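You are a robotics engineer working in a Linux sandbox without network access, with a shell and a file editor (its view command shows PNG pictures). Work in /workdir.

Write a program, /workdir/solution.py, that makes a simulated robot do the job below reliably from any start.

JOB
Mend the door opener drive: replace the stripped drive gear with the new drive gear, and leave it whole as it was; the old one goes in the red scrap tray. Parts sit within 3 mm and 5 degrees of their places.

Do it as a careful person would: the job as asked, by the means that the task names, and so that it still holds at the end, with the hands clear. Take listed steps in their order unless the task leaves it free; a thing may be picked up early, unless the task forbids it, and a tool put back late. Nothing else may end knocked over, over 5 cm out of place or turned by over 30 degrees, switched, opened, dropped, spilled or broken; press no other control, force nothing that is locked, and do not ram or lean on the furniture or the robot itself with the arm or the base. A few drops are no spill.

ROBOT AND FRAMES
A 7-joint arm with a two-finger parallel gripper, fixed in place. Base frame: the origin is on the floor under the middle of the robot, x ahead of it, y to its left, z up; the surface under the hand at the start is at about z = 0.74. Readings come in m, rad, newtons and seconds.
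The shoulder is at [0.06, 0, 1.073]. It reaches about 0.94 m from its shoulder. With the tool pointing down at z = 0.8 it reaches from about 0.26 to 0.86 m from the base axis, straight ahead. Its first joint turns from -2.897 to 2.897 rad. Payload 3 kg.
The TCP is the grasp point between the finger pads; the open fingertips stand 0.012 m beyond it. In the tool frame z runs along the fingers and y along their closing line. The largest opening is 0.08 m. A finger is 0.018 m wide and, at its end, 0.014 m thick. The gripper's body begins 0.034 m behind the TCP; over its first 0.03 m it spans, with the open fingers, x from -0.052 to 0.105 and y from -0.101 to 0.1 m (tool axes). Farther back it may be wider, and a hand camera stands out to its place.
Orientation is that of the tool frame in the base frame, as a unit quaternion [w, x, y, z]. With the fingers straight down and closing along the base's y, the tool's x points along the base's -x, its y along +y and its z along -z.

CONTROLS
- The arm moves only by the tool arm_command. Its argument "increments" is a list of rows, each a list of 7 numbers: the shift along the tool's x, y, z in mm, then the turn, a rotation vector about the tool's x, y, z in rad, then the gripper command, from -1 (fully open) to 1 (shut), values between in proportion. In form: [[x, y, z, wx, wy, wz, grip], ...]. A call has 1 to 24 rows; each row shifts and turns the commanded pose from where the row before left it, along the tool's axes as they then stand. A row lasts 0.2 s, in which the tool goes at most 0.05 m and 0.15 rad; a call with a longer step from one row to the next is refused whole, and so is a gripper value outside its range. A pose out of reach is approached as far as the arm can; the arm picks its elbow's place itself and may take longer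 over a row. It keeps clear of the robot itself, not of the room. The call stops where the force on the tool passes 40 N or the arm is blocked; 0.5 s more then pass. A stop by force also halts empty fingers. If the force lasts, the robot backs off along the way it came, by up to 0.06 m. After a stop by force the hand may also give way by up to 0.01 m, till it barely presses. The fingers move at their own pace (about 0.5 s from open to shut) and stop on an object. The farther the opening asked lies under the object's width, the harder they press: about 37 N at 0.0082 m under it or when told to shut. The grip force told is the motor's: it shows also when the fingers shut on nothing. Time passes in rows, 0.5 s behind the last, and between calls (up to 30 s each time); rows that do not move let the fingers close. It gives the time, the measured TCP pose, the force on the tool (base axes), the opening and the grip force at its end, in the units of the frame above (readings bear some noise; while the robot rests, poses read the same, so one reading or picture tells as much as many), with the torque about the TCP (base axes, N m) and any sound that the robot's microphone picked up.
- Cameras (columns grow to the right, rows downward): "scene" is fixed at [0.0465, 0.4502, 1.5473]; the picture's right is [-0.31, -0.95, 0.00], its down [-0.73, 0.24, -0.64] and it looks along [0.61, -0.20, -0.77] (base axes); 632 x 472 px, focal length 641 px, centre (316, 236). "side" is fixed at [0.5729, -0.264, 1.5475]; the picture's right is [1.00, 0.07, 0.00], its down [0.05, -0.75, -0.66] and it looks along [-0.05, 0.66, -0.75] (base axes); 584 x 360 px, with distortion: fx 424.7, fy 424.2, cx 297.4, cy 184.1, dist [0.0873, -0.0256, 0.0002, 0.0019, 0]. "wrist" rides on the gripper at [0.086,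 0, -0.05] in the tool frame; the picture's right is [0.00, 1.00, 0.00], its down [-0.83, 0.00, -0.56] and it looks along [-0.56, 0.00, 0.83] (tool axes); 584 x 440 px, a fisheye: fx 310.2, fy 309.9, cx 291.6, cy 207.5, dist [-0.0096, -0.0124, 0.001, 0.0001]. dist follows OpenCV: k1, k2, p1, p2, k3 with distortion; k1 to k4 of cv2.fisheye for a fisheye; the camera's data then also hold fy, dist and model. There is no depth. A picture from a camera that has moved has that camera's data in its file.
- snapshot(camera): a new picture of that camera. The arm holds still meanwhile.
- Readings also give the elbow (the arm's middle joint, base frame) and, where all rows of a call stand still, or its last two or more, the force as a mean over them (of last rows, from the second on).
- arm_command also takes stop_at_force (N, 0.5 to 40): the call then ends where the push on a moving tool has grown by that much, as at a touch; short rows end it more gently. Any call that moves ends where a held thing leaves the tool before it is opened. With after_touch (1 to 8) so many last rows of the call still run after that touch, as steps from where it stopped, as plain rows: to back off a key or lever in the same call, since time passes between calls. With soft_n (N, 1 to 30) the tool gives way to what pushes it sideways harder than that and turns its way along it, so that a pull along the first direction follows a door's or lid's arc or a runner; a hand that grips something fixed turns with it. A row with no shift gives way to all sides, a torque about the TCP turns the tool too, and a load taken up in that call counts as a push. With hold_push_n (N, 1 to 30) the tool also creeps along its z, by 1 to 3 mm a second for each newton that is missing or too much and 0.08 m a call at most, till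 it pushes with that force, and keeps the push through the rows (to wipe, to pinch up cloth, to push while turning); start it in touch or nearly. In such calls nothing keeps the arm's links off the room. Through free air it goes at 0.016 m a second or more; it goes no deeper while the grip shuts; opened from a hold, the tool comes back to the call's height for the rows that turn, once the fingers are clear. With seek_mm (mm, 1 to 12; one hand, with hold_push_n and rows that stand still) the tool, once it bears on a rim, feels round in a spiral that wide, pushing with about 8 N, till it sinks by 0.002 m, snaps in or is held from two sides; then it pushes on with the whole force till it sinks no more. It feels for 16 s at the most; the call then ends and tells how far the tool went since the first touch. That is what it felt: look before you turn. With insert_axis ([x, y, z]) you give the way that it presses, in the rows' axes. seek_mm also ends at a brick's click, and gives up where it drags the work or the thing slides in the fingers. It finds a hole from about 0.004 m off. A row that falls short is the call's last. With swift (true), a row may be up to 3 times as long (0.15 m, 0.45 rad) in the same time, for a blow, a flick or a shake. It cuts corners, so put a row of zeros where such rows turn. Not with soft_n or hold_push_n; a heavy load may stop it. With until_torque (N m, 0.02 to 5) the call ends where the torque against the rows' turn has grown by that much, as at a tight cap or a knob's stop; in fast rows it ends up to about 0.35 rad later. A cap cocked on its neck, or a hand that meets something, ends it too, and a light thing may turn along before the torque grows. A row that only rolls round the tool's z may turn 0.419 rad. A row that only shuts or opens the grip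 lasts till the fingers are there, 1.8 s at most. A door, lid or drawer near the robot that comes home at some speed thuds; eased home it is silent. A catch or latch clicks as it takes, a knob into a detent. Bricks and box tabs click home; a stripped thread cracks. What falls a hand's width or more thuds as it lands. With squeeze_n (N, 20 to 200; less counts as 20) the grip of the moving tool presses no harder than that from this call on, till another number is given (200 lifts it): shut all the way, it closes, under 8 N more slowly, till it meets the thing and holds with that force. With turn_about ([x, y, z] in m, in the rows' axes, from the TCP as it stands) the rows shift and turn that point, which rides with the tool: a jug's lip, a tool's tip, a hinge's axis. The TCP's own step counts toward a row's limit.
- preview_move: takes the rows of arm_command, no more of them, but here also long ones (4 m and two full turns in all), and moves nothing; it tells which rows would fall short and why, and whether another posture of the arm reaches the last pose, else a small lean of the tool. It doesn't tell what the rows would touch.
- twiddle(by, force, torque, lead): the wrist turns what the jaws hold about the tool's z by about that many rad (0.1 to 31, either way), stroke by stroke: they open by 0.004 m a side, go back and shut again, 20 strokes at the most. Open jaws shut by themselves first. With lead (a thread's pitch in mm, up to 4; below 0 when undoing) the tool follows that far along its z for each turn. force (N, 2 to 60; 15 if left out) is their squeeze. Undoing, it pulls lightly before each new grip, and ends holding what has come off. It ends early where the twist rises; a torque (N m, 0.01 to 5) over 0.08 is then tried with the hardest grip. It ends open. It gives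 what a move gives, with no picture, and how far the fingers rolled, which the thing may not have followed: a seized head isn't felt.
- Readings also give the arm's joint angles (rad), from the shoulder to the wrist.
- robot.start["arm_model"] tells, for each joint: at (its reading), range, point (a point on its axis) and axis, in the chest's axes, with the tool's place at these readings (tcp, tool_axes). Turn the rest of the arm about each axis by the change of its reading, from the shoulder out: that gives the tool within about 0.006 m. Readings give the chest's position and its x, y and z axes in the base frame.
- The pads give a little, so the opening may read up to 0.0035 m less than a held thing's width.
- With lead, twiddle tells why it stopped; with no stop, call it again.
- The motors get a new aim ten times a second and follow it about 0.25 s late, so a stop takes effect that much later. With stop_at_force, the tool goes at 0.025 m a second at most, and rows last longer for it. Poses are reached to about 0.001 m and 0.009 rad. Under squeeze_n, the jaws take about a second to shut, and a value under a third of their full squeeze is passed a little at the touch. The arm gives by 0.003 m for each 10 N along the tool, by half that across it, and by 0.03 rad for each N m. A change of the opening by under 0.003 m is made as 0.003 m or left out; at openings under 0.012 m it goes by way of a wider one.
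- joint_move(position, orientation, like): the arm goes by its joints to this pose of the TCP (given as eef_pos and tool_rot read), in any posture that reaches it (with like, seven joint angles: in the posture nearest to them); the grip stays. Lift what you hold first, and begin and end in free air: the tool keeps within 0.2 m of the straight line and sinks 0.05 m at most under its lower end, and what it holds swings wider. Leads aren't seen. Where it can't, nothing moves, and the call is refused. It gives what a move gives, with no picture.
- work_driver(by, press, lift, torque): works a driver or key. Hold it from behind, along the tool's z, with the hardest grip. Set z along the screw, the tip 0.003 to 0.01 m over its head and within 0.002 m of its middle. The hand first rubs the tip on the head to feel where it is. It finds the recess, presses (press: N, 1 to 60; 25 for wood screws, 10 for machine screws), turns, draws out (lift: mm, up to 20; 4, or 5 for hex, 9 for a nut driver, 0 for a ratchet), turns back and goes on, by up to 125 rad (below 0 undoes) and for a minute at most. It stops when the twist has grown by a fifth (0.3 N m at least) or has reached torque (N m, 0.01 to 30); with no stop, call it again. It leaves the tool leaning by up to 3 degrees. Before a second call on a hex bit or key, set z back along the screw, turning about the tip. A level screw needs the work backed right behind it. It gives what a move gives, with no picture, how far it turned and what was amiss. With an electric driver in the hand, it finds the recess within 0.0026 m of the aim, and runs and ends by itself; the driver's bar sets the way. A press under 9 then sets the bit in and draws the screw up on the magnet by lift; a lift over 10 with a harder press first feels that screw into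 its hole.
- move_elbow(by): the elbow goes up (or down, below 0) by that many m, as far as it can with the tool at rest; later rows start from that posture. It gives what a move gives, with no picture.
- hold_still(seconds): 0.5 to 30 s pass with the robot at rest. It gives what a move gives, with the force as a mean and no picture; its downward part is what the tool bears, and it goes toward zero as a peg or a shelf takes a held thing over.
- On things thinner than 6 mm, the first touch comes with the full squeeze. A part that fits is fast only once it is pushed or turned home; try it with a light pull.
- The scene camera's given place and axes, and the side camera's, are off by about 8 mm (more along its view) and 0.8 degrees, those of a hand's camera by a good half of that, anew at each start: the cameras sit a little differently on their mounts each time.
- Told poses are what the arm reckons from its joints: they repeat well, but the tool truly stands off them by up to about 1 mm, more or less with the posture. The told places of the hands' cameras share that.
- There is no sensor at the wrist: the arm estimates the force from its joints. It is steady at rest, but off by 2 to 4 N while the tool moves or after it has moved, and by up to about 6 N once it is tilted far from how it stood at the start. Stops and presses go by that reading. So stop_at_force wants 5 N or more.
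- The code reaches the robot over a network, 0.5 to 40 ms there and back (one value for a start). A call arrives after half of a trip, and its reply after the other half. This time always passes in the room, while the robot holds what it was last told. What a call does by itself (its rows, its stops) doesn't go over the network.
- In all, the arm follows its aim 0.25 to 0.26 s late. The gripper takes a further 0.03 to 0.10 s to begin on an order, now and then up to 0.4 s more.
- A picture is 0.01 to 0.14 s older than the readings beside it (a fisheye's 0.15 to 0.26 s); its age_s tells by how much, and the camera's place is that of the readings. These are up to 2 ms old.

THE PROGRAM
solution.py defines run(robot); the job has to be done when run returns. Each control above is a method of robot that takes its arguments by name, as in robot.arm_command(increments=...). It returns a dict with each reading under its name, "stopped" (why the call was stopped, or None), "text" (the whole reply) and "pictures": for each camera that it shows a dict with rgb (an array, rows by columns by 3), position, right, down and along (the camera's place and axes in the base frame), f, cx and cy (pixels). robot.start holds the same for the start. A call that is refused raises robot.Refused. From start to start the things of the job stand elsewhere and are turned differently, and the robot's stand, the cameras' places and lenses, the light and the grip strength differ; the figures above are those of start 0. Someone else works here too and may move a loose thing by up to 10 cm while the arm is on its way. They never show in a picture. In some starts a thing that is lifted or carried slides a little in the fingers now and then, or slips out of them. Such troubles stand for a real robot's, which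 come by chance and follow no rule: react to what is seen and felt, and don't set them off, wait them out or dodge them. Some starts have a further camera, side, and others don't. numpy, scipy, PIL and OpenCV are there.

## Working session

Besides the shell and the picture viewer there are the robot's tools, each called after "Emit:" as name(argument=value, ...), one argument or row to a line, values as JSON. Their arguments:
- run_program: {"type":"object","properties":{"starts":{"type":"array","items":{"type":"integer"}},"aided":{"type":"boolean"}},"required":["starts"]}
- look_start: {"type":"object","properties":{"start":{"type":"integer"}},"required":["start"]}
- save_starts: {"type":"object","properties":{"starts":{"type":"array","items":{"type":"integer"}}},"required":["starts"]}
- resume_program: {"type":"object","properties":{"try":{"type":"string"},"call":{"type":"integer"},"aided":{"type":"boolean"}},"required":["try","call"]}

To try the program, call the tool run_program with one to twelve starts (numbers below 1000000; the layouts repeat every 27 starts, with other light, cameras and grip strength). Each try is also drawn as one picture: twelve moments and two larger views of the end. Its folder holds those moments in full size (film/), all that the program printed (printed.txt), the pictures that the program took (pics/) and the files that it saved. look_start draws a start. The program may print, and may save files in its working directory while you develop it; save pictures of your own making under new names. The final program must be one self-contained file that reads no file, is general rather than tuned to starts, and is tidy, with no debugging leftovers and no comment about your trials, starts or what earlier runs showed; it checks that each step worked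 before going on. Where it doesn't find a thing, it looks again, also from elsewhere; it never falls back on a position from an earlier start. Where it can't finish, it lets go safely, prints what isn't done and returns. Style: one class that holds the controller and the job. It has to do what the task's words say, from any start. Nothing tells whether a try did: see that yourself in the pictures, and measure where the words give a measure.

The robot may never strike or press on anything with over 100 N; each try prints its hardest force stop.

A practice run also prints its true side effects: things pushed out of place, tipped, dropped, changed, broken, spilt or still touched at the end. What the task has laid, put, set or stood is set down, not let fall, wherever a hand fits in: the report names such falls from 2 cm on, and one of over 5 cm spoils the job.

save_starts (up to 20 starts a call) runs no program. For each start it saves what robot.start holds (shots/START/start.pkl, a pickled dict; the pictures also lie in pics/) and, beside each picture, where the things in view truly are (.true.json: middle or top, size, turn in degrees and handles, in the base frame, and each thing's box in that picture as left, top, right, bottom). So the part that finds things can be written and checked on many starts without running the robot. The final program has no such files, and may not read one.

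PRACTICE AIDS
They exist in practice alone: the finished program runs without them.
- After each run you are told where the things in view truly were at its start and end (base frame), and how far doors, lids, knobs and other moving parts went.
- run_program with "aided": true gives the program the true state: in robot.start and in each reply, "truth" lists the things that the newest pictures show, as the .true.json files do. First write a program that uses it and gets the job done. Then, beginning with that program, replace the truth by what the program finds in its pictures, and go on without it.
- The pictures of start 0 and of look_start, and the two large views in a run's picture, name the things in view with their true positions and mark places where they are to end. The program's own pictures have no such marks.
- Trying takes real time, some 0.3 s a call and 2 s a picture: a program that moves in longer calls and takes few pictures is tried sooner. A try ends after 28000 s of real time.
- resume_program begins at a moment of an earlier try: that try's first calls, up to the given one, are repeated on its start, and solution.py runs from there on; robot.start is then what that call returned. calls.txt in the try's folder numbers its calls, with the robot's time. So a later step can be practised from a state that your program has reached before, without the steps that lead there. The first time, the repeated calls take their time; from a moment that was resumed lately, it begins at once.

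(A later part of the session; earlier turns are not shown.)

```bash
cd /workdir && sed -n 420,820p job.py
```

```text
        """Whether the arm reaches a pose with its elbow up and all joints off their limits."""
        arm, goal, azimuth = self.arm, attitude(yaw, tilt), self.azimuth(point)
        angles = np.array([np.radians(azimuth), 0.5, 0, 1.8, 0, 0.9, np.radians(azimuth - self.unwound(point, yaw))])
        for _ in range(15):
            turn, shift, axes, pivots = LEVEL, self.shoulder - arm['point'][0], [], []
            for axis, pivot, change in zip(arm['axis'], arm['point'], angles - arm['at']):
                axes.append(turn @ axis)
                pivots.append(turn @ pivot + shift)
                turn = turn @ cv2.Rodrigues(axis * change)[0]
                shift = pivots[-1] - turn @ pivot
            tcp = turn @ arm['tcp'] + shift
            error = np.r_[point - tcp, Rotation.from_matrix(goal @ arm['tool_axes'] @ turn.T).as_rotvec()]
            if np.linalg.norm(error) < 0.001:
                spare = np.minimum(angles - arm['range'][:, 0], arm['range'][:, 1] - angles)
                return bool(np.all(spare > [0.1, 0.1, 0, 0.1, 0.9, 0.2, 0.2]) and 0.62 < angles[3] < 2.85)
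            jacobian = np.c_[np.cross(axes, tcp - pivots), axes].T * [1, 1, 0, 1, 1, 1, 1]
            step = jacobian.T @ np.linalg.solve(jacobian @ jacobian.T + 1e-4 * np.eye(6), error)
            angles += step / max(1, 2 * abs(step).max())
        return False

    def follow(self, poses, **options):
        """Takes the tool through the poses; False if the arm stopped on the way."""
        rows, point, axes = [], self.tcp, self.tool
        for goal, yaw, tilt in poses:
            turn = Rotation.from_matrix(axes.T @ attitude(yaw, tilt)).as_rotvec()
            rows.append([*((goal - point) @ axes * 1000).tolist(), *turn.tolist(), float(1 - self.gap / 0.04)])
            point, axes = goal, attitude(yaw, tilt)
        for first in range(0, len(rows), 24):
            self.reading = self.robot.arm_command(increments=rows[first:first + 24], **options)
            self.snapped |= 'snap' in str(self.reading.get('heard'))
            if self.held and self.reading['opening'] < THINNEST:
                part, self.held, self.last_seen = self.held.part, None, self.tcp
                part.fell = True
                raise RuntimeError(f'the {part.name} slipped out of the fingers')
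            if self.reading['stopped']:
                return False
        return True

    def between(self, start, goal, stride):
        """Evenly spaced poses from one pose to another, without the first."""
        start, goal = (np.r_[point, self.unwound(point, yaw), tilt] for point, yaw, tilt in (start, goal))
        change = goal - start
        count = int(max(np.linalg.norm(change[:3]) / stride, np.hypot(*change[3:]) / 7)) + 1
        return [(pose[:3], *pose[3:]) for pose in np.linspace(start, goal, count + 1)[1:]]

    def move(self, pose, stride=0.01, **options):
        """Takes the tool straight to a pose; False if the arm stopped on the way."""
        return self.follow(self.between(self.pose, pose, stride) + [pose], **options)

    def nudge(self, shift, twist=0, stride=0.002, **options):
        """Changes the commanded pose by a shift and a twist about the vertical, whatever the tool bears on."""
        point, yaw, tilt = self.pose
        return self.move((point + shift, yaw + twist, tilt), stride, **options)

    def settle(self, pose):
        """Closes the last fraction of a millimetre that friction in the joints leaves."""
        for _ in range(3):
            if apart(self.tcp, pose[0]) < 0.0005:
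                return
            self.move(pose)

    def set_jaws(self, gap):
        self.gap = min(gap, 0.08)
        self.follow([self.pose], squeeze_n=60)

    # ---------------------------------------------------------------------------------------- room for the hand

    def set_drive(self, shaft, yaw):
        self.shaft, self.drive_yaw, self.drive = shaft * FLAT, yaw, turned(yaw)
        self.layout = mesh(*[(*span, CELL) for span in MAP_SPANS])
        self.grid = self.shaft + self.layout @ self.drive.T[:2]

    def at(self, chart, points):
        """The values of a chart of the table under some points."""
        cells = np.rint((((points - self.shaft) @ self.drive)[..., :2] - self.layout[0, 0]) / CELL).astype(int)
        return chart[tuple(np.moveaxis(np.clip(cells, 0, np.array(chart.shape) - 1), -1, 0))]

    def relief(self, without=None):
        """A chart of the heights of all that is known to be on the table."""
        heights = self.fixtures.copy()
        if self.tray:
            inset = (TRAY_HALF - abs((self.grid - self.tray.middle) @ self.tray.axes[:, :2])).min(2)
            heights[inset > -0.003] = TRAY_RIM + 0.002
            heights[inset > 0.01] = TRAY_FLOOR
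        for part in self.parts:
            if part.place and part is not without:
                corners, middle = corners_of(part, part.place), middle_of(part, part.place)
                under = apart(self.grid, middle) < apart(corners, middle).max() + 0.001
                heights[under] = np.maximum(heights[under], corners[:, 2].max() + 0.002)
        return heights

    def bulk(self):
        """Points that fill the hand and what it holds, in the tool's frame."""
        if not self.held:
            return hand_points(max(self.gap, self.reading['opening']))
        load = [rim_points(self.held.part) * [scale, scale, 1] for scale in (1, 0.6, 0.2)]
        return np.vstack([hand_points(self.reading['opening']), self.held.foot + np.vstack(load) @ self.held.axes.T])

    def lowest(self, relief, points, pose):
        """The height at which the TCP is when the points, lowered at this pose, touch the relief."""
        offsets = points @ attitude(*pose[1:]).T
        return (self.at(relief, pose[0] + offsets) - offsets[:, 2]).max()

    def room(self, reliefs, points, pose):
        """The widest of the margins that the hand keeps on its way down to a pose; 0 if it does not fit."""
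        return max([margin for margin, relief in reliefs.items()
                    if self.lowest(relief, points, pose) <= pose[0][2] + 0.0005], default=0)

    def reliefs(self, without=None):
        relief = self.relief(without)
        return {margin: cv2.dilate(relief, disc(margin / CELL)) for margin in (0.012, 0.008, 0.004, 0.002)}

    def airspace(self):
        """The chart of the heights that the hand and its load stay above while they travel."""
        return np.maximum(cv2.dilate(self.relief(), disc(0.016 / CELL)), TABLE + 0.02) + self.headroom

    def route(self, corners):
        """Poses from the present one through the corners, as high as the things on the way make it necessary."""
        stride = 0.016 if self.held else 0.03
        poses = [self.pose]
        for corner in corners:
            poses += self.between(poses[-1], corner, stride)
        airspace, points = self.airspace(), self.bulk()
        heights = np.array([self.lowest(airspace, points, pose) for pose in poses])
        heights[[0, -1]] = np.maximum(heights[[0, -1]], [poses[0][0][2], poses[-1][0][2]])
        heights = np.minimum(np.maximum.accumulate(heights), np.maximum.accumulate(heights[::-1])[::-1])
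        order = np.arange(len(poses))
        heights = (heights - abs(order - order[:, None]) * stride).max(1)
        raised = [(point * FLAT + UP * z, yaw, tilt) for (point, yaw, tilt), z in zip(poses, heights)]
        return (self.between(poses[0], raised[0], stride) + raised
                + self.between(raised[-1], poses[-1], stride / 2) + poses[-1:] * 2)

    def travel(self, pose, by=()):
        """Takes the tool by some points to a pose, over everything and if need be with the hand upright midway."""
        start = self.pose
        azimuth = (self.azimuth(start[0]) + self.azimuth(pose[0])) / 2
        detour = by or [self.shoulder * FLAT + heading(azimuth) * 0.55 + UP * pose[0][2]]
        for points, tilt in ((by, pose[2]), (detour, 20), (detour, 0)):
            yaws = np.linspace(self.unwound(*start[:2]), self.unwound(*pose[:2]), len(points) + 2)[1:]
            poses = self.route([(point, yaw, tilt) for point, yaw in zip(points, yaws)] + [pose])
            if all(self.reaches(*step) for step in poses[3::3]):
                break
        if not self.follow(poses):
            self.headroom = min(self.headroom + 0.02, 0.08)
            raise RuntimeError('the arm was stopped on its way')
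        if np.linalg.norm(self.tcp - pose[0]) > 0.003:
            self.move(pose, stop_at_force=10)

    def hidden(self, relief, part, spot, eye):
        """The share of a part at a spot that other things hide from an eye."""
        points = spot + heading(np.arange(0, 360, 60)) * part.radius * 0.7
        rays = points[:, None] + (eye - points)[:, None] * np.linspace(0.05, 1, 50)[:, None]
        return (self.at(relief, rays) > rays[..., 2]).any(1).mean()

    # -------------------------------------------------------------------------------------------------- looking

    def wrist_view(self, picture):
        view = make_view(picture, self.fix)
        rows, columns = np.indices(view.clear.shape)
        fingers = project(view, self.tcp + self.tool @ [0.011, 0, 0.013])[1]
        view.clear *= (rows < fingers - 12) & (np.hypot(rows - picture['cy'], columns - picture['cx']) < 320)
        if self.held:
            outline = project(view, self.held_foot() + rim_points(self.held.part) @ (self.tool @ self.held.axes).T)
            cv2.fillConvexPoly(view.clear, cv2.convexHull(outline.astype(np.int32)), 0)
        return view

    def look(self):
        return self.wrist_view(self.robot.snapshot(camera='wrist')['pictures']['wrist'])

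    def look_at(self, point, distance, swing=0, slants=((20, 10), (0, 25), (0, 40), (-15, 52))):
        """A view of a point from about this distance; slants are pairs of tool tilt and angle of view."""
        airspace, points, azimuth = self.airspace(), self.bulk(), self.azimuth(point)
        for short in np.arange(0, 0.5, 0.06):
            for yaw in azimuth + np.array([swing, swing / 2, 0]):
                for tilt, slant in slants:
                    eye = point - heading(azimuth) * short + turned(yaw, -slant)[:, 2] * distance
                    tcp = eye - attitude(yaw, tilt) @ CAMERA
                    tcp[2] = max(tcp[2], self.lowest(airspace, points, (tcp, yaw, tilt)))
                    if self.reaches(tcp, yaw, tilt):
                        self.travel((tcp, yaw, tilt))
                        return self.look()
        raise RuntimeError('a place to be looked at is out of reach')

    def lookouts(self, near=None):
        """Points of the table that cover the work area; those round a given point come first."""
        points = [self.shaft + self.drive @ [x, y, TABLE] for x, y in LOOKOUTS]
        return points if near is None else [near * FLAT + UP * TABLE, *sorted(points, key=lambda p: apart(p, near))]

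    def find_drive(self):
        """Finds the green cap that stands over a grey plate, roughly."""
        grid = mesh((0, 1, 0.003), (-0.9, 0.9, 0.003), (self.cap.seat + 0.009,) * 2 + (1,))[:, :, 0]
        pictures = self.reading['pictures']
        hints = [spot for camera in ('scene', 'wrist') if camera in pictures
                 for spot in blobs(make_view(pictures[camera], self.fix), 'green', grid, self.cap.radius)[:2]]
        sweep = [self.shoulder * FLAT + heading(azimuth) * 0.6 + UP * PLATE for azimuth in (30, 0, 60, -30, -60)]
        for hint in hints + sweep:
            view = self.look_at(hint, 0.3)
            for spot in blobs(view, 'green', grid, self.cap.radius)[:4]:
                place = fit([view], self.cap, resting(self.cap, LEVEL, spot, self.cap.seat), LEVEL[:2] * 0.008)
                if place.score > 0.3 and plate_yaw(view, place.foot)[1] > 0.45:
                    view = self.look_at(place.foot + (PLATE - place.foot[2]) * UP, 0.38)
                    place = fit([view], self.cap, place, LEVEL[:2] * 0.025)
                    self.set_drive(place.foot, plate_yaw(view, place.foot)[0])
                    return view
        raise RuntimeError('the drive was not found')

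    def chart_table(self, views):
        """Charts the table, its free places and the heights of what stands on it for good."""
        wood = np.max([colour_at(view, 'wood', self.grid + UP * TABLE) for view in views], 0) > 0.5
        wood = cv2.morphologyEx(wood.astype(np.uint8), cv2.MORPH_OPEN, disc(5))
        outline = max(cv2.findContours(wood, cv2.RETR_EXTERNAL, cv2.CHAIN_APPROX_SIMPLE)[0], key=cv2.contourArea)
        self.table = cv2.fillConvexPoly(np.zeros_like(wood), cv2.convexHull(outline), 1) > 0
        if self.new.place:
            wood[apart(self.grid, self.new.place.foot) < 0.05] = 1
        x, y = np.moveaxis(self.layout, -1, 0)
        loose = binary_fill_holes(wood) & (wood == 0)
        behind = (wood == 0) & (y > PLATE_SPANS[1][1] + 0.004)
        front = minimum_filter1d(np.where(behind & ~loose, y, 1).min(1), 41)[:, None]
        leaning = np.clip(TABLE + 0.02 + 1.45 * (y - front), TABLE + 0.035, ABOVE_ALL)
        self.fixtures = np.where(behind, leaning, TABLE).astype(np.float32)
        self.free = wood > 0
        for (left, right), (near, far), top in DRIVE_BLOCKS:
            block = (x >= left) & (x <= right) & (y >= near) & (y <= far)
            self.fixtures[block] = np.maximum(self.fixtures[block], top)
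            self.free[block] = False

    def calibrate(self):
        """Finds the shaft's place and the error of the hand camera's mount from views all round the cap."""
        views, cap, yaw = [], self.cap, self.drive_yaw
        for height, swing, tilt in ((0.92, 30, 0), (0.92, 205, 0), (0.96, GEAR_YAW, GEAR_TILT),
                                    (0.915, GEAR_YAW, GEAR_TILT), (0.97, 90, 0), (0.915, 90, 0)):
            self.travel((self.shaft + UP * height, yaw + swing, tilt))
            views.append(self.look())

        def misfit(unknowns):
            for view in views:
                aim_view(view, unknowns[:6])
            middle = np.r_[unknowns[6:], cap.seat + 0.012]
            errors = [project(view, middle) - pixel for view, pixel in zip(views, pixels)]
            return np.r_[np.ravel(errors) / 0.7, unknowns[:3] / 0.005, unknowns[3:6] / 0.008]

        for span in (0.018, 0.002):
            pixels = []
            for view in views:
                place = resting(cap, LEVEL, self.shaft, cap.seat)
                sight = unit(place.foot - view.eye)
                across = unit(np.cross(sight, view.axes[:, 1]))
                ways = np.array([across, np.cross(sight, across), sight])
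                place = fit([view], cap, fit([view], cap, place, ways[:2] * span), ways * [[0.001], [0.001], [0.003]])
                pixels.append(project(view, place.foot + UP * 0.012))
            result = least_squares(misfit, np.r_[self.fix, self.shaft[:2]], x_scale=0.001, loss='soft_l1')
            remains = misfit(result.x)[:-6]
            self.fix, self.shaft = result.x[:6], np.r_[result.x[6:], 0]
        if np.median(abs(remains)) > 2:
            raise RuntimeError('the views of the cap do not agree')

    def survey(self):
        """Learns where everything is before anything is touched."""
        views = [self.find_drive()] + [self.look_at(point, 0.38) for point in self.lookouts()[1:4]]
        self.chart_table(views)
        self.stack_up()
        self.calibrate()
        for view in views:
            aim_view(view, self.fix)
        self.set_drive(self.shaft, plate_yaw(views[0], self.shaft)[0])
        self.chart_table(views)
        self.stack_up()
        self.find_tray(views)
        self.find(self.new, views)
        self.chart_table(views)

    def stack_up(self):
        for part in self.parts[:4]:
            part.place = resting(part, self.drive, self.shaft, part.seat)

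    def views_from(self, views, near):
        """Lists of views: the given ones, then new ones from all over the table, as they are asked for."""
        if views:
            yield views
        for swing in (0, 100):
            for point in self.lookouts(near):
                yield [self.look_at(point, 0.34, swing)]

    def find_tray(self, given=()):
        for views in self.views_from(given, self.tray.middle if self.tray else None):
            tray = best_of(tray_in(view, self.grid[::2, ::2] + UP * TRAY_RIM) for view in views)
            if tray.score > 0.42 and self.at(self.table, tray.middle):
                self.tray = tray
                return
        raise RuntimeError('the scrap tray was not found')

    def supports(self, relief, spot):
        """The heights of the surfaces on which a part near a spot may rest."""
        heights = self.at(relief, spot + lattice((-0.012, 0.012, 0.006), (-0.012, 0.012, 0.006), (0, 0, 1)))
        return [level for level in (TABLE, TRAY_FLOOR, PLATE) if (abs(heights - level) < 0.001).any()]

    def sightings(self, view, part):
        """Places at which a view seems to show a loose part."""
        relief, places = self.relief(part), []
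        for spot in blobs(view, part.colour, self.grid[::2, ::2] + UP * (TABLE + part.height / 2), 1.1 * part.radius):
            lifted = spot + (view.eye - spot) * (PLATE - TABLE) / (view.eye - spot)[2]
            supports = self.supports(relief, spot) or self.supports(relief, lifted)
            if part is self.new and not supports and self.at(self.fixtures, spot) < TABLE + 0.04:
                supports = [TABLE]
            if supports and self.at(self.table, spot) and len(places) < 5:
                places.append(identify([view], part, lifted if supports[0] == PLATE else spot, supports[:1], 45))
        return [place for place in places if place.score > 0.2]

    def inspect(self, part, guess):
        """Looks at a place from two sides; True if the part rests there, and then its place is known."""
        spot, relief, distance = middle_of(part, guess), self.relief(part), 0.11 + 2 * part.radius
        swings = sorted((0, 110, 55, -55, 165), key=lambda swing: self.hidden(
            relief, part, spot, spot + turned(self.azimuth(spot) + swing, -32)[:, 2] * distance))
        views = [self.look_at(spot, distance, swing, ((0, 32), (0, 45), (-15, 52))) for swing in sorted(swings[:2])]
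        place = identify(views, part, spot, self.supports(relief, spot) or [TABLE], 20)
        propped = loosen(views, part, place)
        propped.score -= 0.1
        place = best_of([place, propped])
        if place.score > 0.36:
            part.place, part.mounted = place, False
        return place.score > 0.36

    def on_shaft(self, part):
        """Looks at the shaft from the side; True if the part is on it, and then its height is known."""
        self.travel((self.shaft + UP * 0.912, self.drive_yaw + 90, 0))
        view = self.look()
        place = best_of(fit([view], part, resting(part, self.drive, self.shaft, z), LEVEL * 0.0008, 0.0008, 0.0004)
                        for z in np.arange(part.seat - 0.002, SHAFT_TOP + 0.002, 0.002))
        part.mounted = place.score > 0.2
        part.place = resting(part, self.drive, self.shaft, place.foot[2]) if part.mounted else None
        if part is self.new and part.mounted:
            self.keyway = keyway_yaw(view, part)
        return part.mounted

    def find(self, part, given=()):
        """Searches for a part, first where it was last: it may be on the shaft, or lie anywhere in any way."""
        part.place, part.mounted, near = None, False, self.last_seen
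        self.set_jaws(0.044)
        if near is not None and apart(near, self.shaft) < 0.03 and self.on_shaft(part):
            return
        for views in self.views_from(given, near):
            places = [place for view in views for place in self.sightings(view, part)]
            if any(self.inspect(part, place) for place in sorted(places, key=lambda place: -place.score)[:2]):
                return
        raise LookupError(f'the {part.name} was not found')

    def confirm(self, part, view):
        """Checks in a close view that a part is at its place, and takes a loose part's exact place from it."""
        place = fit([view], part, part.place, LEVEL[:2] * (0.002 if part.mounted else 0.008))
        if place.score < (0.17 if part.mounted else 0.27) or apart(place.foot, part.place.foot) > 0.007:
            self.last_seen, part.place = part.place.foot, None
            raise RuntimeError(f'the {part.name} is not where it was')
        if not part.mounted:
            part.place = place

    # ------------------------------------------------------------------------------------------------- handling

    def shaft_grip(self, part):
        """The yaw and the tilt with which a part is held on the shaft."""
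        if part is self.old or part is self.new:
            return self.drive_yaw + GEAR_YAW, GEAR_TILT
        return self.drive_yaw + 90, 0

    def choose_grip(self, part, options):
        """Of (cost, yaw, tilt) options, the cheapest that fits and is in reach, as yaw, tilt and gap; or None."""
        reliefs, ranked = self.reliefs(part), []
        for cost, yaw, tilt in options:
            point, width = grip_of(part, part.place, yaw, tilt)
            eye = point + UP * HOVER + attitude(yaw, tilt) @ CAMERA
            cost += 2 * self.hidden(reliefs[0.002], part, middle_of(part, part.place), eye)
            for spare in (0.016, 0.008):
                room = self.room(reliefs, hand_points(width + spare), (point, yaw, tilt))
                if room:
                    ranked.append((cost + 0.004 / room + 0.008 / spare, yaw, tilt, width + spare))
        for _, yaw, tilt, gap in sorted(ranked):
            point = grip_of(part, part.place, yaw, tilt)[0]
            if self.reaches(point, yaw, tilt) and self.reaches(point + UP * HOVER, yaw, tilt):
                return yaw, tilt, gap
        return None

    def pick_up(self, part, cost):
        """Takes a loose part across its axis, in the way for which a cost of yaw and tilt is least."""
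        lying = 20 < lean_of(part.place.axes) < 160
        yaws = bearing(part.place.axes[:, 2]) + np.arange(0, 360, 180) if lying else self.drive_yaw + np.arange(0, 360, 15)
        grip = self.choose_grip(part, [(cost(yaw, tilt), yaw, tilt) for yaw in yaws for tilt in TILTS])
        if not grip:
            self.make_room(part)
            raise RuntimeError(f'the hand did not fit round the {part.name}')
        self.approach(part, *grip)
        self.grasp(part, *grip[:2])
        return grip[:2]

    def make_room(self, part):
        """Moves a part that is hemmed in to the open table with any grip that fits, or else a neighbour of it."""
        near = [other for other in self.parts
                if other is part or other.place and not other.mounted and other is not self.old
                and apart(other.place.foot, part.place.foot) < 0.12]
        for other in sorted(near, key=lambda other: apart(other.place.foot, part.place.foot)):
            options = [(abs(tilt) / 40 + abs(np.sin(np.radians(2 * off))), bearing(other.place.axes[:, 2]) + off, tilt)
                       for off in range(0, 360, 15) for tilt in TILTS]
            grip = self.choose_grip(other, options)
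```

```bash
cd /workdir && sed -n 820,1250p job.py
```

```text
            grip = self.choose_grip(other, options)
            if grip:
                self.approach(other, *grip)
                self.grasp(other, *grip[:2])
                return self.park()
        self.last_seen, part.place = part.place.foot, None

    def approach(self, part, yaw, tilt, gap):
        """Brings the open hand over a part and looks at it."""
        point = grip_of(part, part.place, yaw, tilt)[0] + UP * HOVER
        point[2] = max(point[2], 0.905 if part.mounted else 0)
        self.gap = min(gap, 0.08)
        self.travel((point, yaw, tilt))
        view = self.look()
        if part.mounted or self.hidden(self.relief(part), part, middle_of(part, part.place), view.eye) < 0.2:
            self.confirm(part, view)
        if part is self.new and not part.mounted and lean_of(part.place.axes) < 1:
            self.keyway = keyway_yaw(view, part)

    def grasp(self, part, yaw, tilt):
        """Comes down on a part from above, takes it and lifts it off its support."""
        place = part.place
        point, width = grip_of(part, place, yaw, tilt)
        above = (point + UP * (0.025 if not part.mounted else SHAFT_TOP + 0.024 - point[2]), yaw, tilt)
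        arrived = self.move(above, stop_at_force=10)
        self.settle(above)
        arrived = arrived and self.move((point, yaw, tilt), 0.005, stop_at_force=8)
        if arrived or self.tcp[2] < point[2] + 0.002:
            self.set_jaws(0)
        self.last_seen, part.place = place.foot, None
        if not THINNEST < self.reading['opening'] < width + 0.003:
            self.let_go(width + 0.012)
            raise RuntimeError(f'the fingers did not close on the {part.name}')
        axes = self.tool.T @ place.axes
        if abs(axes[1, 2]) < 0.35:
            axes = Rotation.align_vectors(axes[:, 2] * [1, 0, 1], axes[:, 2])[0].as_matrix() @ axes
        sideways = (point - self.tcp) @ self.tool[:, 1]
        self.held = Record(part=part, foot=(place.foot - self.tcp) @ self.tool - NORTH * sideways, axes=axes)
        if part.mounted:
            self.grip_lines.setdefault(part.seat, (self.tcp + self.tool @ self.held.foot) * FLAT)
            self.draw_off()
        else:
            self.nudge(UP * 0.012, stride=0.004)

    def draw_off(self):
        """Pulls the held part straight up and off the shaft."""
        part, (point, yaw, tilt) = self.held.part, self.pose
        clear = point + UP * (SHAFT_TOP + 0.018 - self.held_foot()[2])
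        part.mounted = False
        if not self.follow(self.between(self.pose, (point + UP * 0.02, yaw, tilt), 0.002)
                           + self.between((point + UP * 0.02, yaw, tilt), (clear, yaw, tilt), 0.008)):
            self.let_go(2 * part.hub + 0.012)
            raise RuntimeError(f'the {part.name} sticks on the shaft')

    def held_foot(self):
        return self.tcp + self.tool @ self.held.foot

    def let_go(self, gap):
        """Opens the fingers and lifts the hand clear."""
        self.held = None
        self.set_jaws(gap)
        near_shaft = apart(self.tcp, self.shaft) < 0.03
        self.nudge(UP * (max(0.912 - self.tcp[2], 0.02) if near_shaft else HOVER), stride=0.01)

    def check_hold(self, view):
        """Measures how far the held part has slid down in the fingers, and allows for it."""
        held = self.held
        guess = Record(foot=self.held_foot() - UP * 0.006, axes=self.tool @ held.axes, support=0)
        place = fit([view], held.part, guess, [UP * 0.009], 0.0005)
        slide = self.held_foot()[2] - place.foot[2]
        if place.score > 0.15 and slide > 0.002:
            held.foot = held.foot - slide * self.tool[2]
        return place.score > 0.15 and slide < 0.008

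    def release_pose(self, spot, support, yaw, tilt):
        """The pose at which the held part has its middle over a spot, and it or the hand touches the support."""
        held, tool = self.held, attitude(yaw, tilt)
        middle = tool @ (held.foot + held.axes[:, 2] * held.part.height / 2)
        return (spot - middle) * FLAT + UP * (support - (self.bulk() @ tool[2]).min()), yaw, tilt

    def free_spots(self, part, near):
        """Places on the open table, well off its edges and off other things, the handiest first."""
        free = self.free & (self.relief(part) < TABLE + 0.001)
        space, inland = (cv2.distanceTransform(chart.astype(np.uint8), cv2.DIST_L2, 5) * CELL
                         for chart in (free, self.table))
        cost = apart(self.grid, near) + apart(self.grid, self.shaft) + 3 * np.maximum(0.2 - inland, 0)
        cost += 4 * np.maximum(part.radius + 0.06 - space, 0)
        chosen = (slice(None, None, 8),) * 2
        usable = ((space > part.radius + 0.025) & (inland > 0.07) & (self.layout[..., 0] < 0))[chosen]
        return self.grid[chosen][usable][np.argsort(cost[chosen][usable])]

    def put_down(self, stances):
        """Stands the held part on a free spot. stances(spot) gives (yaw, tilt) pairs at which the hand has to fit
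        there: the first to let go, the others to take the part again."""
        part, reliefs = self.held.part, self.reliefs()
        points = hand_points(self.reading['opening'] + 0.018)
        for spot in self.free_spots(part, self.tcp):
            first, *others = stances(spot)
            pose = self.release_pose(spot, TABLE, *first)
            poses = [pose] + [(spot + UP * (TABLE + part.grip + 0.004), *other) for other in others]
            if all(self.room(reliefs, points, each) > 0.01 and self.reaches(*each) for each in poses):
                self.travel((pose[0] + UP * 0.04, *pose[1:]))
                return self.set_down(pose, TABLE)
        raise RuntimeError(f'there is no room to put the {part.name} down')

    def set_down(self, pose, support):
        """Lowers the held part until it touches, lets go and looks how it stands."""
        part, (point, yaw, tilt) = self.held.part, pose
        self.move((point + UP * 0.018, yaw, tilt), stop_at_force=6)
        self.move((point - UP * 0.005, yaw, tilt), 0.003, stop_at_force=6)
        if self.tcp[2] > point[2] + 0.016:
            self.free[apart(self.grid, point) < 0.04] = False
            self.nudge(UP * 0.02, stride=0.005)
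            raise RuntimeError(f'something is in the way of the {part.name}')
        axes = self.tool @ self.held.axes
        spot = self.last_seen = self.held_foot() + axes[:, 2] * part.height / 2
        part.fell = False
        self.let_go(self.reading['opening'] + 0.018)
        if lean_of(axes) < 15:
            part.place = resting(part, turned(bearing(axes[:, 0])), spot, support)
            self.confirm(part, self.look())
        elif not self.inspect(part, resting(part, axes, spot, support)):
            raise RuntimeError(f'the {part.name} did not stay where it was put')

    def park(self, yaw=None):
        """Puts the held part on the table as it is."""
        stance = (self.pose[1] if yaw is None else yaw, self.pose[2])
        self.put_down(lambda spot: [stance] if yaw is not None else [(self.azimuth(spot) + 95, stance[1])])

    def stand_up(self, part):
        """Turns a fallen part towards upright by as much as the hand can lean between taking it and letting go."""
        axis = part.place.axes[:, 2]

        def swing(yaw, tilt):
            lean = np.degrees(np.arctan2(axis @ heading(yaw), axis[2]))
            leans = (180, -180) if abs(lean) > 160 else (lean,)
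            left, goal = min((abs(each + goal - tilt), goal) for each in leans
                             for goal in [np.clip(tilt - each, min(TILTS), max(TILTS))])
            return (left, goal) if left < 35 or abs(goal - tilt) >= 60 else (abs(lean), tilt)

        yaw, tilt = self.pick_up(part, lambda yaw, tilt: swing(yaw, tilt)[0] / 15 + abs(tilt) / 200)
        tilts = swing(yaw, tilt)[1], min(TILTS), max(TILTS)
        self.put_down(lambda spot: [(self.azimuth(spot) + 95, each) for each in tilts])

    # ------------------------------------------------------------------------------------------ steps of the job

    def take_off(self, part):
        yaw, tilt = self.shaft_grip(part)
        self.approach(part, yaw, tilt, 2 * part.hub + (0.01 if tilt else 0.018))
        self.grasp(part, yaw, tilt)

    def set_aside(self, part):
        """One move towards having a part stand on the table; True once it does."""
        if part.mounted:
            self.take_off(part)
            self.park(self.shaft_grip(part)[0])
        elif lean_of(part.place.axes) > 1:
            self.stand_up(part)
        elif part.place.support > TABLE + 0.001:
            self.restage(part)
        else:
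            return True
        return False

    def restage(self, part):
        """Moves an upright part to where the hand can take it as it has to hold it on the shaft."""
        shaft_yaw, shaft_tilt = self.shaft_grip(part)
        if part is not self.new:
            yaw, tilt = self.pick_up(part, lambda yaw, tilt: abs(tilt) / 20 + abs(wrap(yaw - shaft_yaw)) / 200)
            return self.put_down(lambda spot: [(self.azimuth(spot) + 95 if tilt else shaft_yaw, tilt), (shaft_yaw, 0)])

        def release_yaw(yaw, spot):
            return yaw + self.azimuth(spot) + 105 - self.keyed_yaw()

        def awkwardness(yaw, tilt):
            off = wrap(release_yaw(yaw, part.place.foot) - self.azimuth(part.place.foot), -150)
            usual = (45, 110) if tilt == 0 else (90, 40)
            return abs(tilt) / 40 + (abs(off - usual[0]) / usual[1]) ** 4

        yaw, tilt = self.pick_up(part, awkwardness)
        if awkwardness(yaw, tilt) > 3:
            return self.park()
        self.put_down(lambda spot: [(release_yaw(yaw, spot), tilt), (self.azimuth(spot) + 105, shaft_tilt)])

    def keyed_yaw(self):
        """The yaw at which to take the new gear so that its keyway will meet the key."""
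        return self.keyway - KEY_YAW + GEAR_YAW

    def scrap(self, part):
        """One move towards having a part lie in the scrap tray; True once it does."""
        if part.mounted:
            self.take_off(part)
        else:
            self.find_tray()
            offset = (middle_of(part, part.place) - self.tray.middle) @ self.tray.axes[:, :2]
            if np.all(abs(offset) < TRAY_HALF - 0.025) and not part.fell:
                return True
            self.pick_up(part, lambda yaw, tilt: abs(tilt) / 20)
        by = [self.shaft + self.drive @ [x, -0.108, TABLE] for x in (0.04, 0.21)
              if (self.tcp - self.shaft) @ self.drive[:, 0] < x - 0.02]
        for _ in range(4):
            pose = self.tray_pose()
            self.travel((pose[0] + UP * 0.06, *pose[1:]), by)
            seen, by = tray_in(self.look(), self.grid[::2, ::2] + UP * TRAY_RIM), ()
            if seen.score > 0.1 and apart(seen.middle, self.tray.middle) < 0.016:
                self.set_down(pose, TRAY_FLOOR)
                return False
            self.find_tray()
        raise RuntimeError('the scrap tray does not stay in its place')

    def tray_pose(self):
        """The pose at which to let go over the tray: one with room for the hand and little turning."""
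        reliefs, points = self.reliefs(), hand_points(self.reading['opening'] + 0.018)
        _, yaw, tilt = self.pose
        yaw, ranked = self.unwound(self.tcp, yaw), []
        for option in self.azimuth(self.tray.middle) + np.arange(-140, 200, 10):
            for lean in (tilt, tilt * 0.7, tilt * 0.4):
                pose = self.release_pose(self.tray.middle, TRAY_FLOOR, option, lean)
                room = self.room(reliefs, points, pose)
                if room > 0.005:
                    ranked.append((0.02 / room + abs(option - yaw) / 300 + abs(lean - tilt) / 6, pose))
        for _, pose in sorted(ranked, key=lambda entry: entry[0]):
            if self.reaches(*pose):
                return pose
        raise RuntimeError('the hand does not fit over the scrap tray')

    def mount(self, part):
        """One move towards having a part on its seat; True once it is."""
        shaft_yaw, tilt = self.shaft_grip(part)
        if part.mounted:
            keyed = part is not self.new or abs(wrap(self.keyed_yaw() - shaft_yaw)) < 4
            if part.place.foot[2] < part.seat + 0.0035 and keyed and (part is not self.cap or self.snapped):
                return True
            self.take_off(part)
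            self.park(None if tilt else shaft_yaw)
            return False
        if not self.set_aside(part):
            return False
        if part is self.new:
            view = self.look_at(middle_of(part, part.place), 0.15)
            self.confirm(part, view)
            self.keyway = keyway_yaw(view, part)
            options = [(0, self.keyed_yaw(), tilt)]
        else:
            options = [(abs(off) / 60, shaft_yaw + off, tilt) for off in range(-165, 181, 15)]
        grip = self.choose_grip(part, options)
        if not grip:
            self.restage(part)
            return False
        self.approach(part, *grip)
        yaw = self.keyed_yaw() if part is self.new else grip[0]
        if abs(wrap(yaw - grip[0])) > 6:
            raise RuntimeError('the keyway is not where it seemed to be')
        self.grasp(part, yaw, tilt)
        self.insert(shaft_yaw, tilt)
        return False

    def over_shaft(self, height, yaw, tilt):
        """The pose at which the held part is in line with the shaft, with its foot at this height."""
        return self.grip_lines[self.held.part.seat] + UP * height - attitude(yaw, tilt) @ self.held.foot, yaw, tilt

    def insert(self, yaw, tilt):
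        """Slides the held part down the shaft onto its seat, lets go and looks whether it is there."""
        part = self.held.part
        self.travel(self.over_shaft(SHAFT_TOP + 0.02, yaw, tilt))
        if not self.check_hold(self.look()):
            raise RuntimeError(f'the {part.name} has shifted in the fingers')
        self.move(self.over_shaft(SHAFT_TOP + 0.004, yaw, tilt), 0.005, stop_at_force=7)
        self.settle(self.over_shaft(SHAFT_TOP + 0.004, yaw, tilt))
        for twist in (0, 0, 0, 3, -6, 9, -12, 6):
            height = self.held_foot()[2]
            if height < part.seat + 0.003:
                break
            if twist and height > SHAFT_TOP - 0.003:
                self.follow([self.pose] * 3, hold_push_n=8, seek_mm=4, insert_axis=(-self.tool[2]).tolist())
            elif twist and part is self.new:
                self.nudge(UP * 0.001, twist)
            self.nudge(UP * (part.seat - 0.004 - self.held_foot()[2]), stride=0.003, stop_at_force=7)
        if self.held_foot()[2] > part.seat + 0.008:
            self.draw_off()
            raise RuntimeError(f'the {part.name} does not go down the shaft')
        if part is self.cap:
            self.press_home()
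        self.let_go(2 * part.hub + 0.012)
        self.last_seen = self.shaft
        self.on_shaft(part)

    def press_home(self):
        """Presses the cap down until it snaps in; if that is not heard, a light pull tells whether it holds."""
        self.snapped = False
        for _ in range(12):
            self.nudge(self.force * FLAT * 0.0002 - UP * 0.0025)
            if self.snapped or self.force[2] > 33:
                break
        height = self.tcp[2]
        self.nudge(UP * (max(self.force[2], 0) / 2200 + (0 if self.snapped else 0.003)))
        self.snapped |= self.tcp[2] < height + 0.001 and self.force[2] < -3

    def persist(self, step, part):
        """Repeats the moves of a step until it is done, finding the part anew whenever it has been lost."""
        for _ in range(ATTEMPTS):
            try:
                if self.held:
                    self.park()
                if not part.place:
                    self.find(part)
                if step(part):
                    return
            except (RuntimeError, self.robot.Refused) as trouble:
                print(f'Trying again: {trouble}.')
        raise RuntimeError(f'the {part.name} could not be brought to its place')

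    def withdraw(self):
        """Puts down what the hand still holds and lifts it clear."""
        try:
            if self.held:
                self.park()
            self.nudge(UP * max(0.98 - self.tcp[2], 0), stride=0.02)
        except (RuntimeError, self.robot.Refused) as trouble:
            print(f'The hand could not be withdrawn: {trouble}.')

    def run(self):
        steps = [(self.set_aside, part, 'take off') for part in (self.cap, self.limit, self.collar)]
        steps += [(self.scrap, self.old, 'scrap')]
        steps += [(self.mount, part, 'fit') for part in (self.new, self.collar, self.limit, self.cap)]
        try:
            self.survey()
            while steps:
                self.persist(*steps[0][:2])
                steps.pop(0)
            print('The drive is mended and the stripped gear is in the scrap tray.')
        except (RuntimeError, LookupError, self.robot.Refused) as trouble:
            print(f'Stopped: {trouble}. Not done: ' + ', '.join(f'{verb} the {part.name}' for _, part, verb in steps))
        self.withdraw()


def run(robot):
    GearSwap(robot).run()
```

```bash
cd /workdir && cat tracer.py tr.py sh.sh ed.py dv.py; ls; ls runs
```

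```text
"""Development wrapper: runs job.py and writes trace.txt and log.pkl into the run's folder."""
import pickle, time, traceback, functools, importlib
import numpy as np
import job
np.set_printoptions(precision=4,suppress=True,linewidth=200)
def fmt(a):
    if isinstance(a,job.Record):
        if hasattr(a,'name'): return a.name
        if hasattr(a,'foot') and hasattr(a,'support'):
            return f"P({np.round(a.foot,4)} lean {job.lean_of(a.axes):.0f} brg {job.bearing(a.axes[:,2]):.0f} sup {a.support:.3f} sc {getattr(a,'score',-9):.2f})"
        if hasattr(a,'picture'): return f"view{a.picture.get('no')}"
        if hasattr(a,'middle'): return f"tray({a.middle} {job.bearing(a.axes[:,0]):.0f} {a.score:.2f})"
        return 'rec'
    if isinstance(a,(list,tuple)): return '('+', '.join(fmt(x) for x in a[:6])+')'
    if isinstance(a,np.ndarray): return str(np.round(a,4)) if a.size<=6 else 'arr'
    if isinstance(a,(float,np.floating)): return f'{a:.4g}'
    if callable(a): return getattr(a,'__name__','fn')
    return str(a)[:40]
METHODS='survey find_drive calibrate find_tray sightings inspect on_shaft find confirm choose_grip approach grasp draw_off let_go check_hold put_down set_down park stand_up take_off set_aside restage pick_up make_room scrap tray_pose mount insert press_home persist withdraw look_at travel'.split()
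def run(robot,hook=None,drop=0,most=4,only=None):
    out=open('trace.txt','w',buffering=1); log=[]; depth=[0]; n=[0]; stack=[]
    def say(s): out.write('  '*depth[0]+s+'\n')
    dropped={}; rng=np.random.default_rng(int(time.time()*1000)%2**31+int(abs(sum(robot.start['joint angles']))*1000))
    class Proxy:
        start=robot.start; Refused=robot.Refused
        def __getattr__(s,name):
            def call(**kw):
                rows=kw.get('increments',[])
                if (drop and j.held and j.gap==0 and len(rows)>=7 and len(kw)==1 and sum(dropped.values())<most and dropped.get(j.held.part.name,0)<2
                        and (not only or any(o in j.held.part.name for o in only))
                        and ('draw_off' not in stack or rng.random()<.3) and rng.random()<drop):
                    dropped[j.held.part.name]=dropped.get(j.held.part.name,0)+1
                    k=int(rng.integers(2,min(len(rows)-1,19))); g=1-(j.reading['opening']+.007)/.04
                    kw=dict(increments=rows[:k]+[r_[:6]+[g] for r_ in rows[k:k+2]]+[[0]*6+[g]]*2+[[0]*6+[1]]); say(f'INJECT drop {j.held.part.name}')
                r=getattr(robot,name)(**kw); n[0]+=1
                if name=='snapshot':
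                    for c,p in r['pictures'].items():
                        p['no']=n[0]
                        log.append(dict(no=n[0],cam=c,pic=p,tag='/'.join(stack),p=j.reading['eef_pos'],rot=j.reading['tool_rot'],opening=j.reading['opening'],truth=r.get('truth'),fix=j.fix.copy(),shaft=j.shaft.copy(),yaw=j.drive_yaw))
                    say(f'#{n[0]} snap')
                else:
                    o={k:v for k,v in kw.items() if k not in('increments','squeeze_n')}
                    say(f"#{n[0]} t={r['clock']:.0f} {name[:3]} {len(kw.get('increments',[]))}r {o or ''} -> {r['eef_pos']} F{r['force']} o{r['opening']} {r['stopped'] or ''} {r.get('heard') or ''}")
                    if 'heard' in r['text'] and not r.get('heard'): say('HEARD? '+str(list(r))+r['text'][-200:])
                return r
            return call
    def wrapm(name,f,method=True):
        @functools.wraps(f)
        def g(*a,**k):
            say(f"> {name}({', '.join(fmt(x) for x in a[method:])})"); depth[0]+=1; stack.append(name); t=time.process_time()
            try: r=f(*a,**k)
            except Exception as e:
                depth[0]-=1; stack.pop(); say(f'! {name}: {e!r}'); raise
            depth[0]-=1; stack.pop()
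            if r is not None: say(f'< {name} = {fmt(r)}'+(f' [{time.process_time()-t:.1f}s]' if time.process_time()-t>1 else ''))
            return r
        return g
    importlib.reload(job)
    for m in METHODS+getattr(job,'EXTRA',[]):
        if hasattr(job.GearSwap,m): setattr(job.GearSwap,m,wrapm(m,getattr(job.GearSwap,m)))
    for m in 'identify loosen keyway_yaw plate_yaw tray_in'.split(): setattr(job,m,wrapm(m,getattr(job,m),False))
    fit0=job.fit
    def fit(*a,**k):
        r=fit0(*a,**k)
        if stack and stack[-1] in('confirm','check_hold','find_drive'): say('fit '+fmt(r))
        return r
    job.fit=fit
    job.print=lambda *a:(say('PRINT '+' '.join(map(str,a))),'Trying' in a[0] or print(a[0][:60]))
    best0=job.best_of
    def best_of(p):
        r=best0(p)
        if stack and stack[-1]=='on_shaft': say('best '+fmt(r))
        return r
    job.best_of=best_of
    j=job.GearSwap(Proxy())
    try:
        (hook or (lambda j:j.run()))(j)
    except Exception:
        say(traceback.format_exc()); print(traceback.format_exc()[-600:])
    finally:
        say(f'cpu {time.process_time():.0f}')
        pickle.dump(log,open('log.pkl','wb'))
        pickle.dump({k:v for k,v in j.__dict__.items() if k not in('robot','grid','layout')},open('state.pkl','wb'))
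import sys,re,glob
KEEP=re.compile(r'PRINT|Traceback|Error|> (persist|stand_up|restage|find\(|insert|park)|< inspect|cpu|HEARD|stopped.*(left|block|40)|snap$ZZ')
for pat in sys.argv[1:]:
  for d in sorted(glob.glob('runs/'+pat),key=lambda d:int(d.split('start')[1])):
    L=open(d+'/trace.txt').read().split('\n'); out=[]; last=''; no=''
    for i,l in enumerate(L):
        l=l.strip()
        m=re.match(r'#(\d+)',l)
        if m: no=m.group(1)
        if l.startswith('< identify'): last=l
        if l.startswith('< loosen') and float(re.search(r'sc (\S+)\)',l).group(1))-.1>float(re.search(r'sc (\S+)\)',last).group(1)): last=l; out.append('LOOSE')
        if l.startswith('> persist'): out.append('\n  '+re.sub(r'.*\((\w+), (\w+).*',r'\1:\2',l)+f'@{no}')
        elif l.startswith('PRINT'): out.append(f'[{no}: '+l[6:].replace('Trying again: the ','').replace(' out of the fingers.','').replace('The drive is mended and the stripped gear is in the scrap tray.','DONE')[:60]+']')
        elif l.startswith('< inspect'):
            m=re.search(r'P\(\[(.*?)\] lean (\S+) brg (\S+) sup (\S+) sc (\S+)\)',last)
            out.append(f"insp{'+' if 'True' in l else '-'}@{no}({' '.join('%.3f'%float(x) for x in m.group(1).split()[:2])} L{m.group(2)} {m.group(4)[2:]} {m.group(5)})")
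        elif re.match(r'> (stand_up|restage|make_room|find\()',l): out.append(l[2:].split('(')[0])
        elif l.startswith('INJECT'): out.append('DROP')
        elif l.startswith('> take_off') and 'mount' in ''.join(o for o in out if o.startswith('\n')): out.append('RETAKE')
        elif 'Traceback' in l: out.append('TRACEBACK')
        elif l.startswith('cpu'): out.append(l)
    t=' '.join(out); t=re.sub(r'( (LOOSE )?insp-@\d+\([^)]*\)){4,}',lambda m:f' insp-x{m.group(0).count("insp")}',t); t=re.sub(r'^find insp\+\S+ \S+ L0 740','',t); t=t.replace('stripped drive gear','old').replace('new drive gear','new').replace('retainer cap','cap').replace('shaft collar','collar').replace('limit gear','limit'); t=re.sub(r'(\n  \w+:\w+@\d+ )+(?=\n)','',t)
    print(d[5:],t)
#!/bin/bash
# usage: sh.sh run from to
awk -v a=$2 -v b=$3 '{ if (match($0,/#[0-9]+/)) n=substr($0,RSTART+1,RLENGTH-1)+0; if (n>=a && n<=b) print }' runs/$1/trace.txt | grep -v -E "${4:-> travel|< look_at|> identify|> sightings|< sightings|> confirm|> check_hold}" | sed -E 's/^ +//; s/stopped in row/STOP/; s/: the force on the tool changed.*//; s/\{.stop_at_force.: /{/; s/ arm / /' | cut -c1-${W:-150}
s=open('/workdir/job.py').read()
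def rep(a,b):
    global s
    assert s.count(a)==1,(s.count(a),a)
    s=s.replace(a,b)
def save(): open('/workdir/job.py','w').write(s)
import pickle, glob, time, sys
import numpy as np, cv2
import job
from job import *
from tracer import fmt
np.set_printoptions(precision=4,suppress=True,linewidth=200)
def load(run): return {e['no']:e for e in pickle.load(open(f'runs/{run}/log.pkl','rb'))}
class Fake:
    class Refused(Exception): pass
    def __init__(s,k): s.start=pickle.load(open(f'shots/{k%27}/start.pkl','rb'))
def restore(run):
    j=GearSwap(Fake(0)); j.__dict__.update(pickle.load(open(f'runs/{run}/state.pkl','rb'))); j.set_drive(j.shaft,j.drive_yaw); return j
def view_of(j,e):
    j.reading=dict(eef_pos=e['p'],tool_rot=e['rot'],opening=e['opening']); v=j.wrist_view(e['pic']); return v
def bgr(v): return v.picture['rgb'][:,:,::-1].copy()
def gray(a): return np.dstack([np.clip(a*255,0,255).astype(np.uint8)]*3)
def label(im,s):
    im=im.copy(); cv2.putText(im,s,(3,13),0,.42,(0,0,0),3); cv2.putText(im,s,(3,13),0,.42,(0,255,255),1); return im
def overlay(view,part,place,size=260,gamma=.7,dots=True):
    foot,turn=place.foot,place.axes
    c=project(view,foot+turn[:,2]*part.height/2);half=np.hypot(part.radius,part.height/2)*1.6/np.linalg.norm(view.eye-foot)*view.picture['f'];k=size/2/half
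    M=np.array([[k,0,size/2-k*c[0]],[0,k,size/2-k*c[1]]]);im=cv2.warpAffine(bgr(view),M,(size,size),flags=cv2.INTER_CUBIC)
    im=(255*(im/255.)**gamma).astype(np.uint8);sh=template(part,turn,view.eye-foot)
    if dots:
        for q in project(view,foot+sh.points)@M[:,:2].T+M[:,2]: cv2.circle(im,(int(round(q[0])),int(round(q[1]))),1,(0,0,255),-1)
    return im
def tiles(ims,cols):
    H=max(i.shape[0] for i in ims);W=max(i.shape[1] for i in ims);rows=(len(ims)+cols-1)//cols
    M=np.zeros((rows*H,cols*W,3),np.uint8)
    for k,i in enumerate(ims): M[k//cols*H:k//cols*H+i.shape[0],k%cols*W:k%cols*W+i.shape[1]]=i
    return M
def truth(e): return {t['name']:t for t in (e['truth'] or [])}
__pycache__
aided.py
c0.npy
c1.py
c2.py
c3.py
c4.py
c5.py
cam.py
dev.py
drops.py
dv.py
ed.py
edge.py
fix.pkl
job.py
kin.py
lib.py
montage.py
o1.py
o10.py
o11.py
o12.py
o2.py
o3.py
o4.py
o5.py
o6.py
o7.py
o8.py
o9.py
pics
runs
sh.sh
shots
show1.py
solution.py
st1.py
start0
t1.py
t2.py
t3.py
t4.py
tr.py
tracer.py
v
vis.py
003_start0
004_start0
005_start0
006_start0
007_start0
008_start0
009_start1
009_start11
009_start17
009_start18
009_start2
009_start21
009_start23
009_start26
009_start3
009_start4
009_start5
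009_start6
010_start0
011_start0
012_start0
013_start1
013_start18
013_start2
013_start21
013_start3
013_start4
014_start10
014_start5
014_start6
014_start7
014_start8
014_start9
015_start11
015_start12
015_start13
015_start14
015_start15
015_start16
015_start17
015_start19
```

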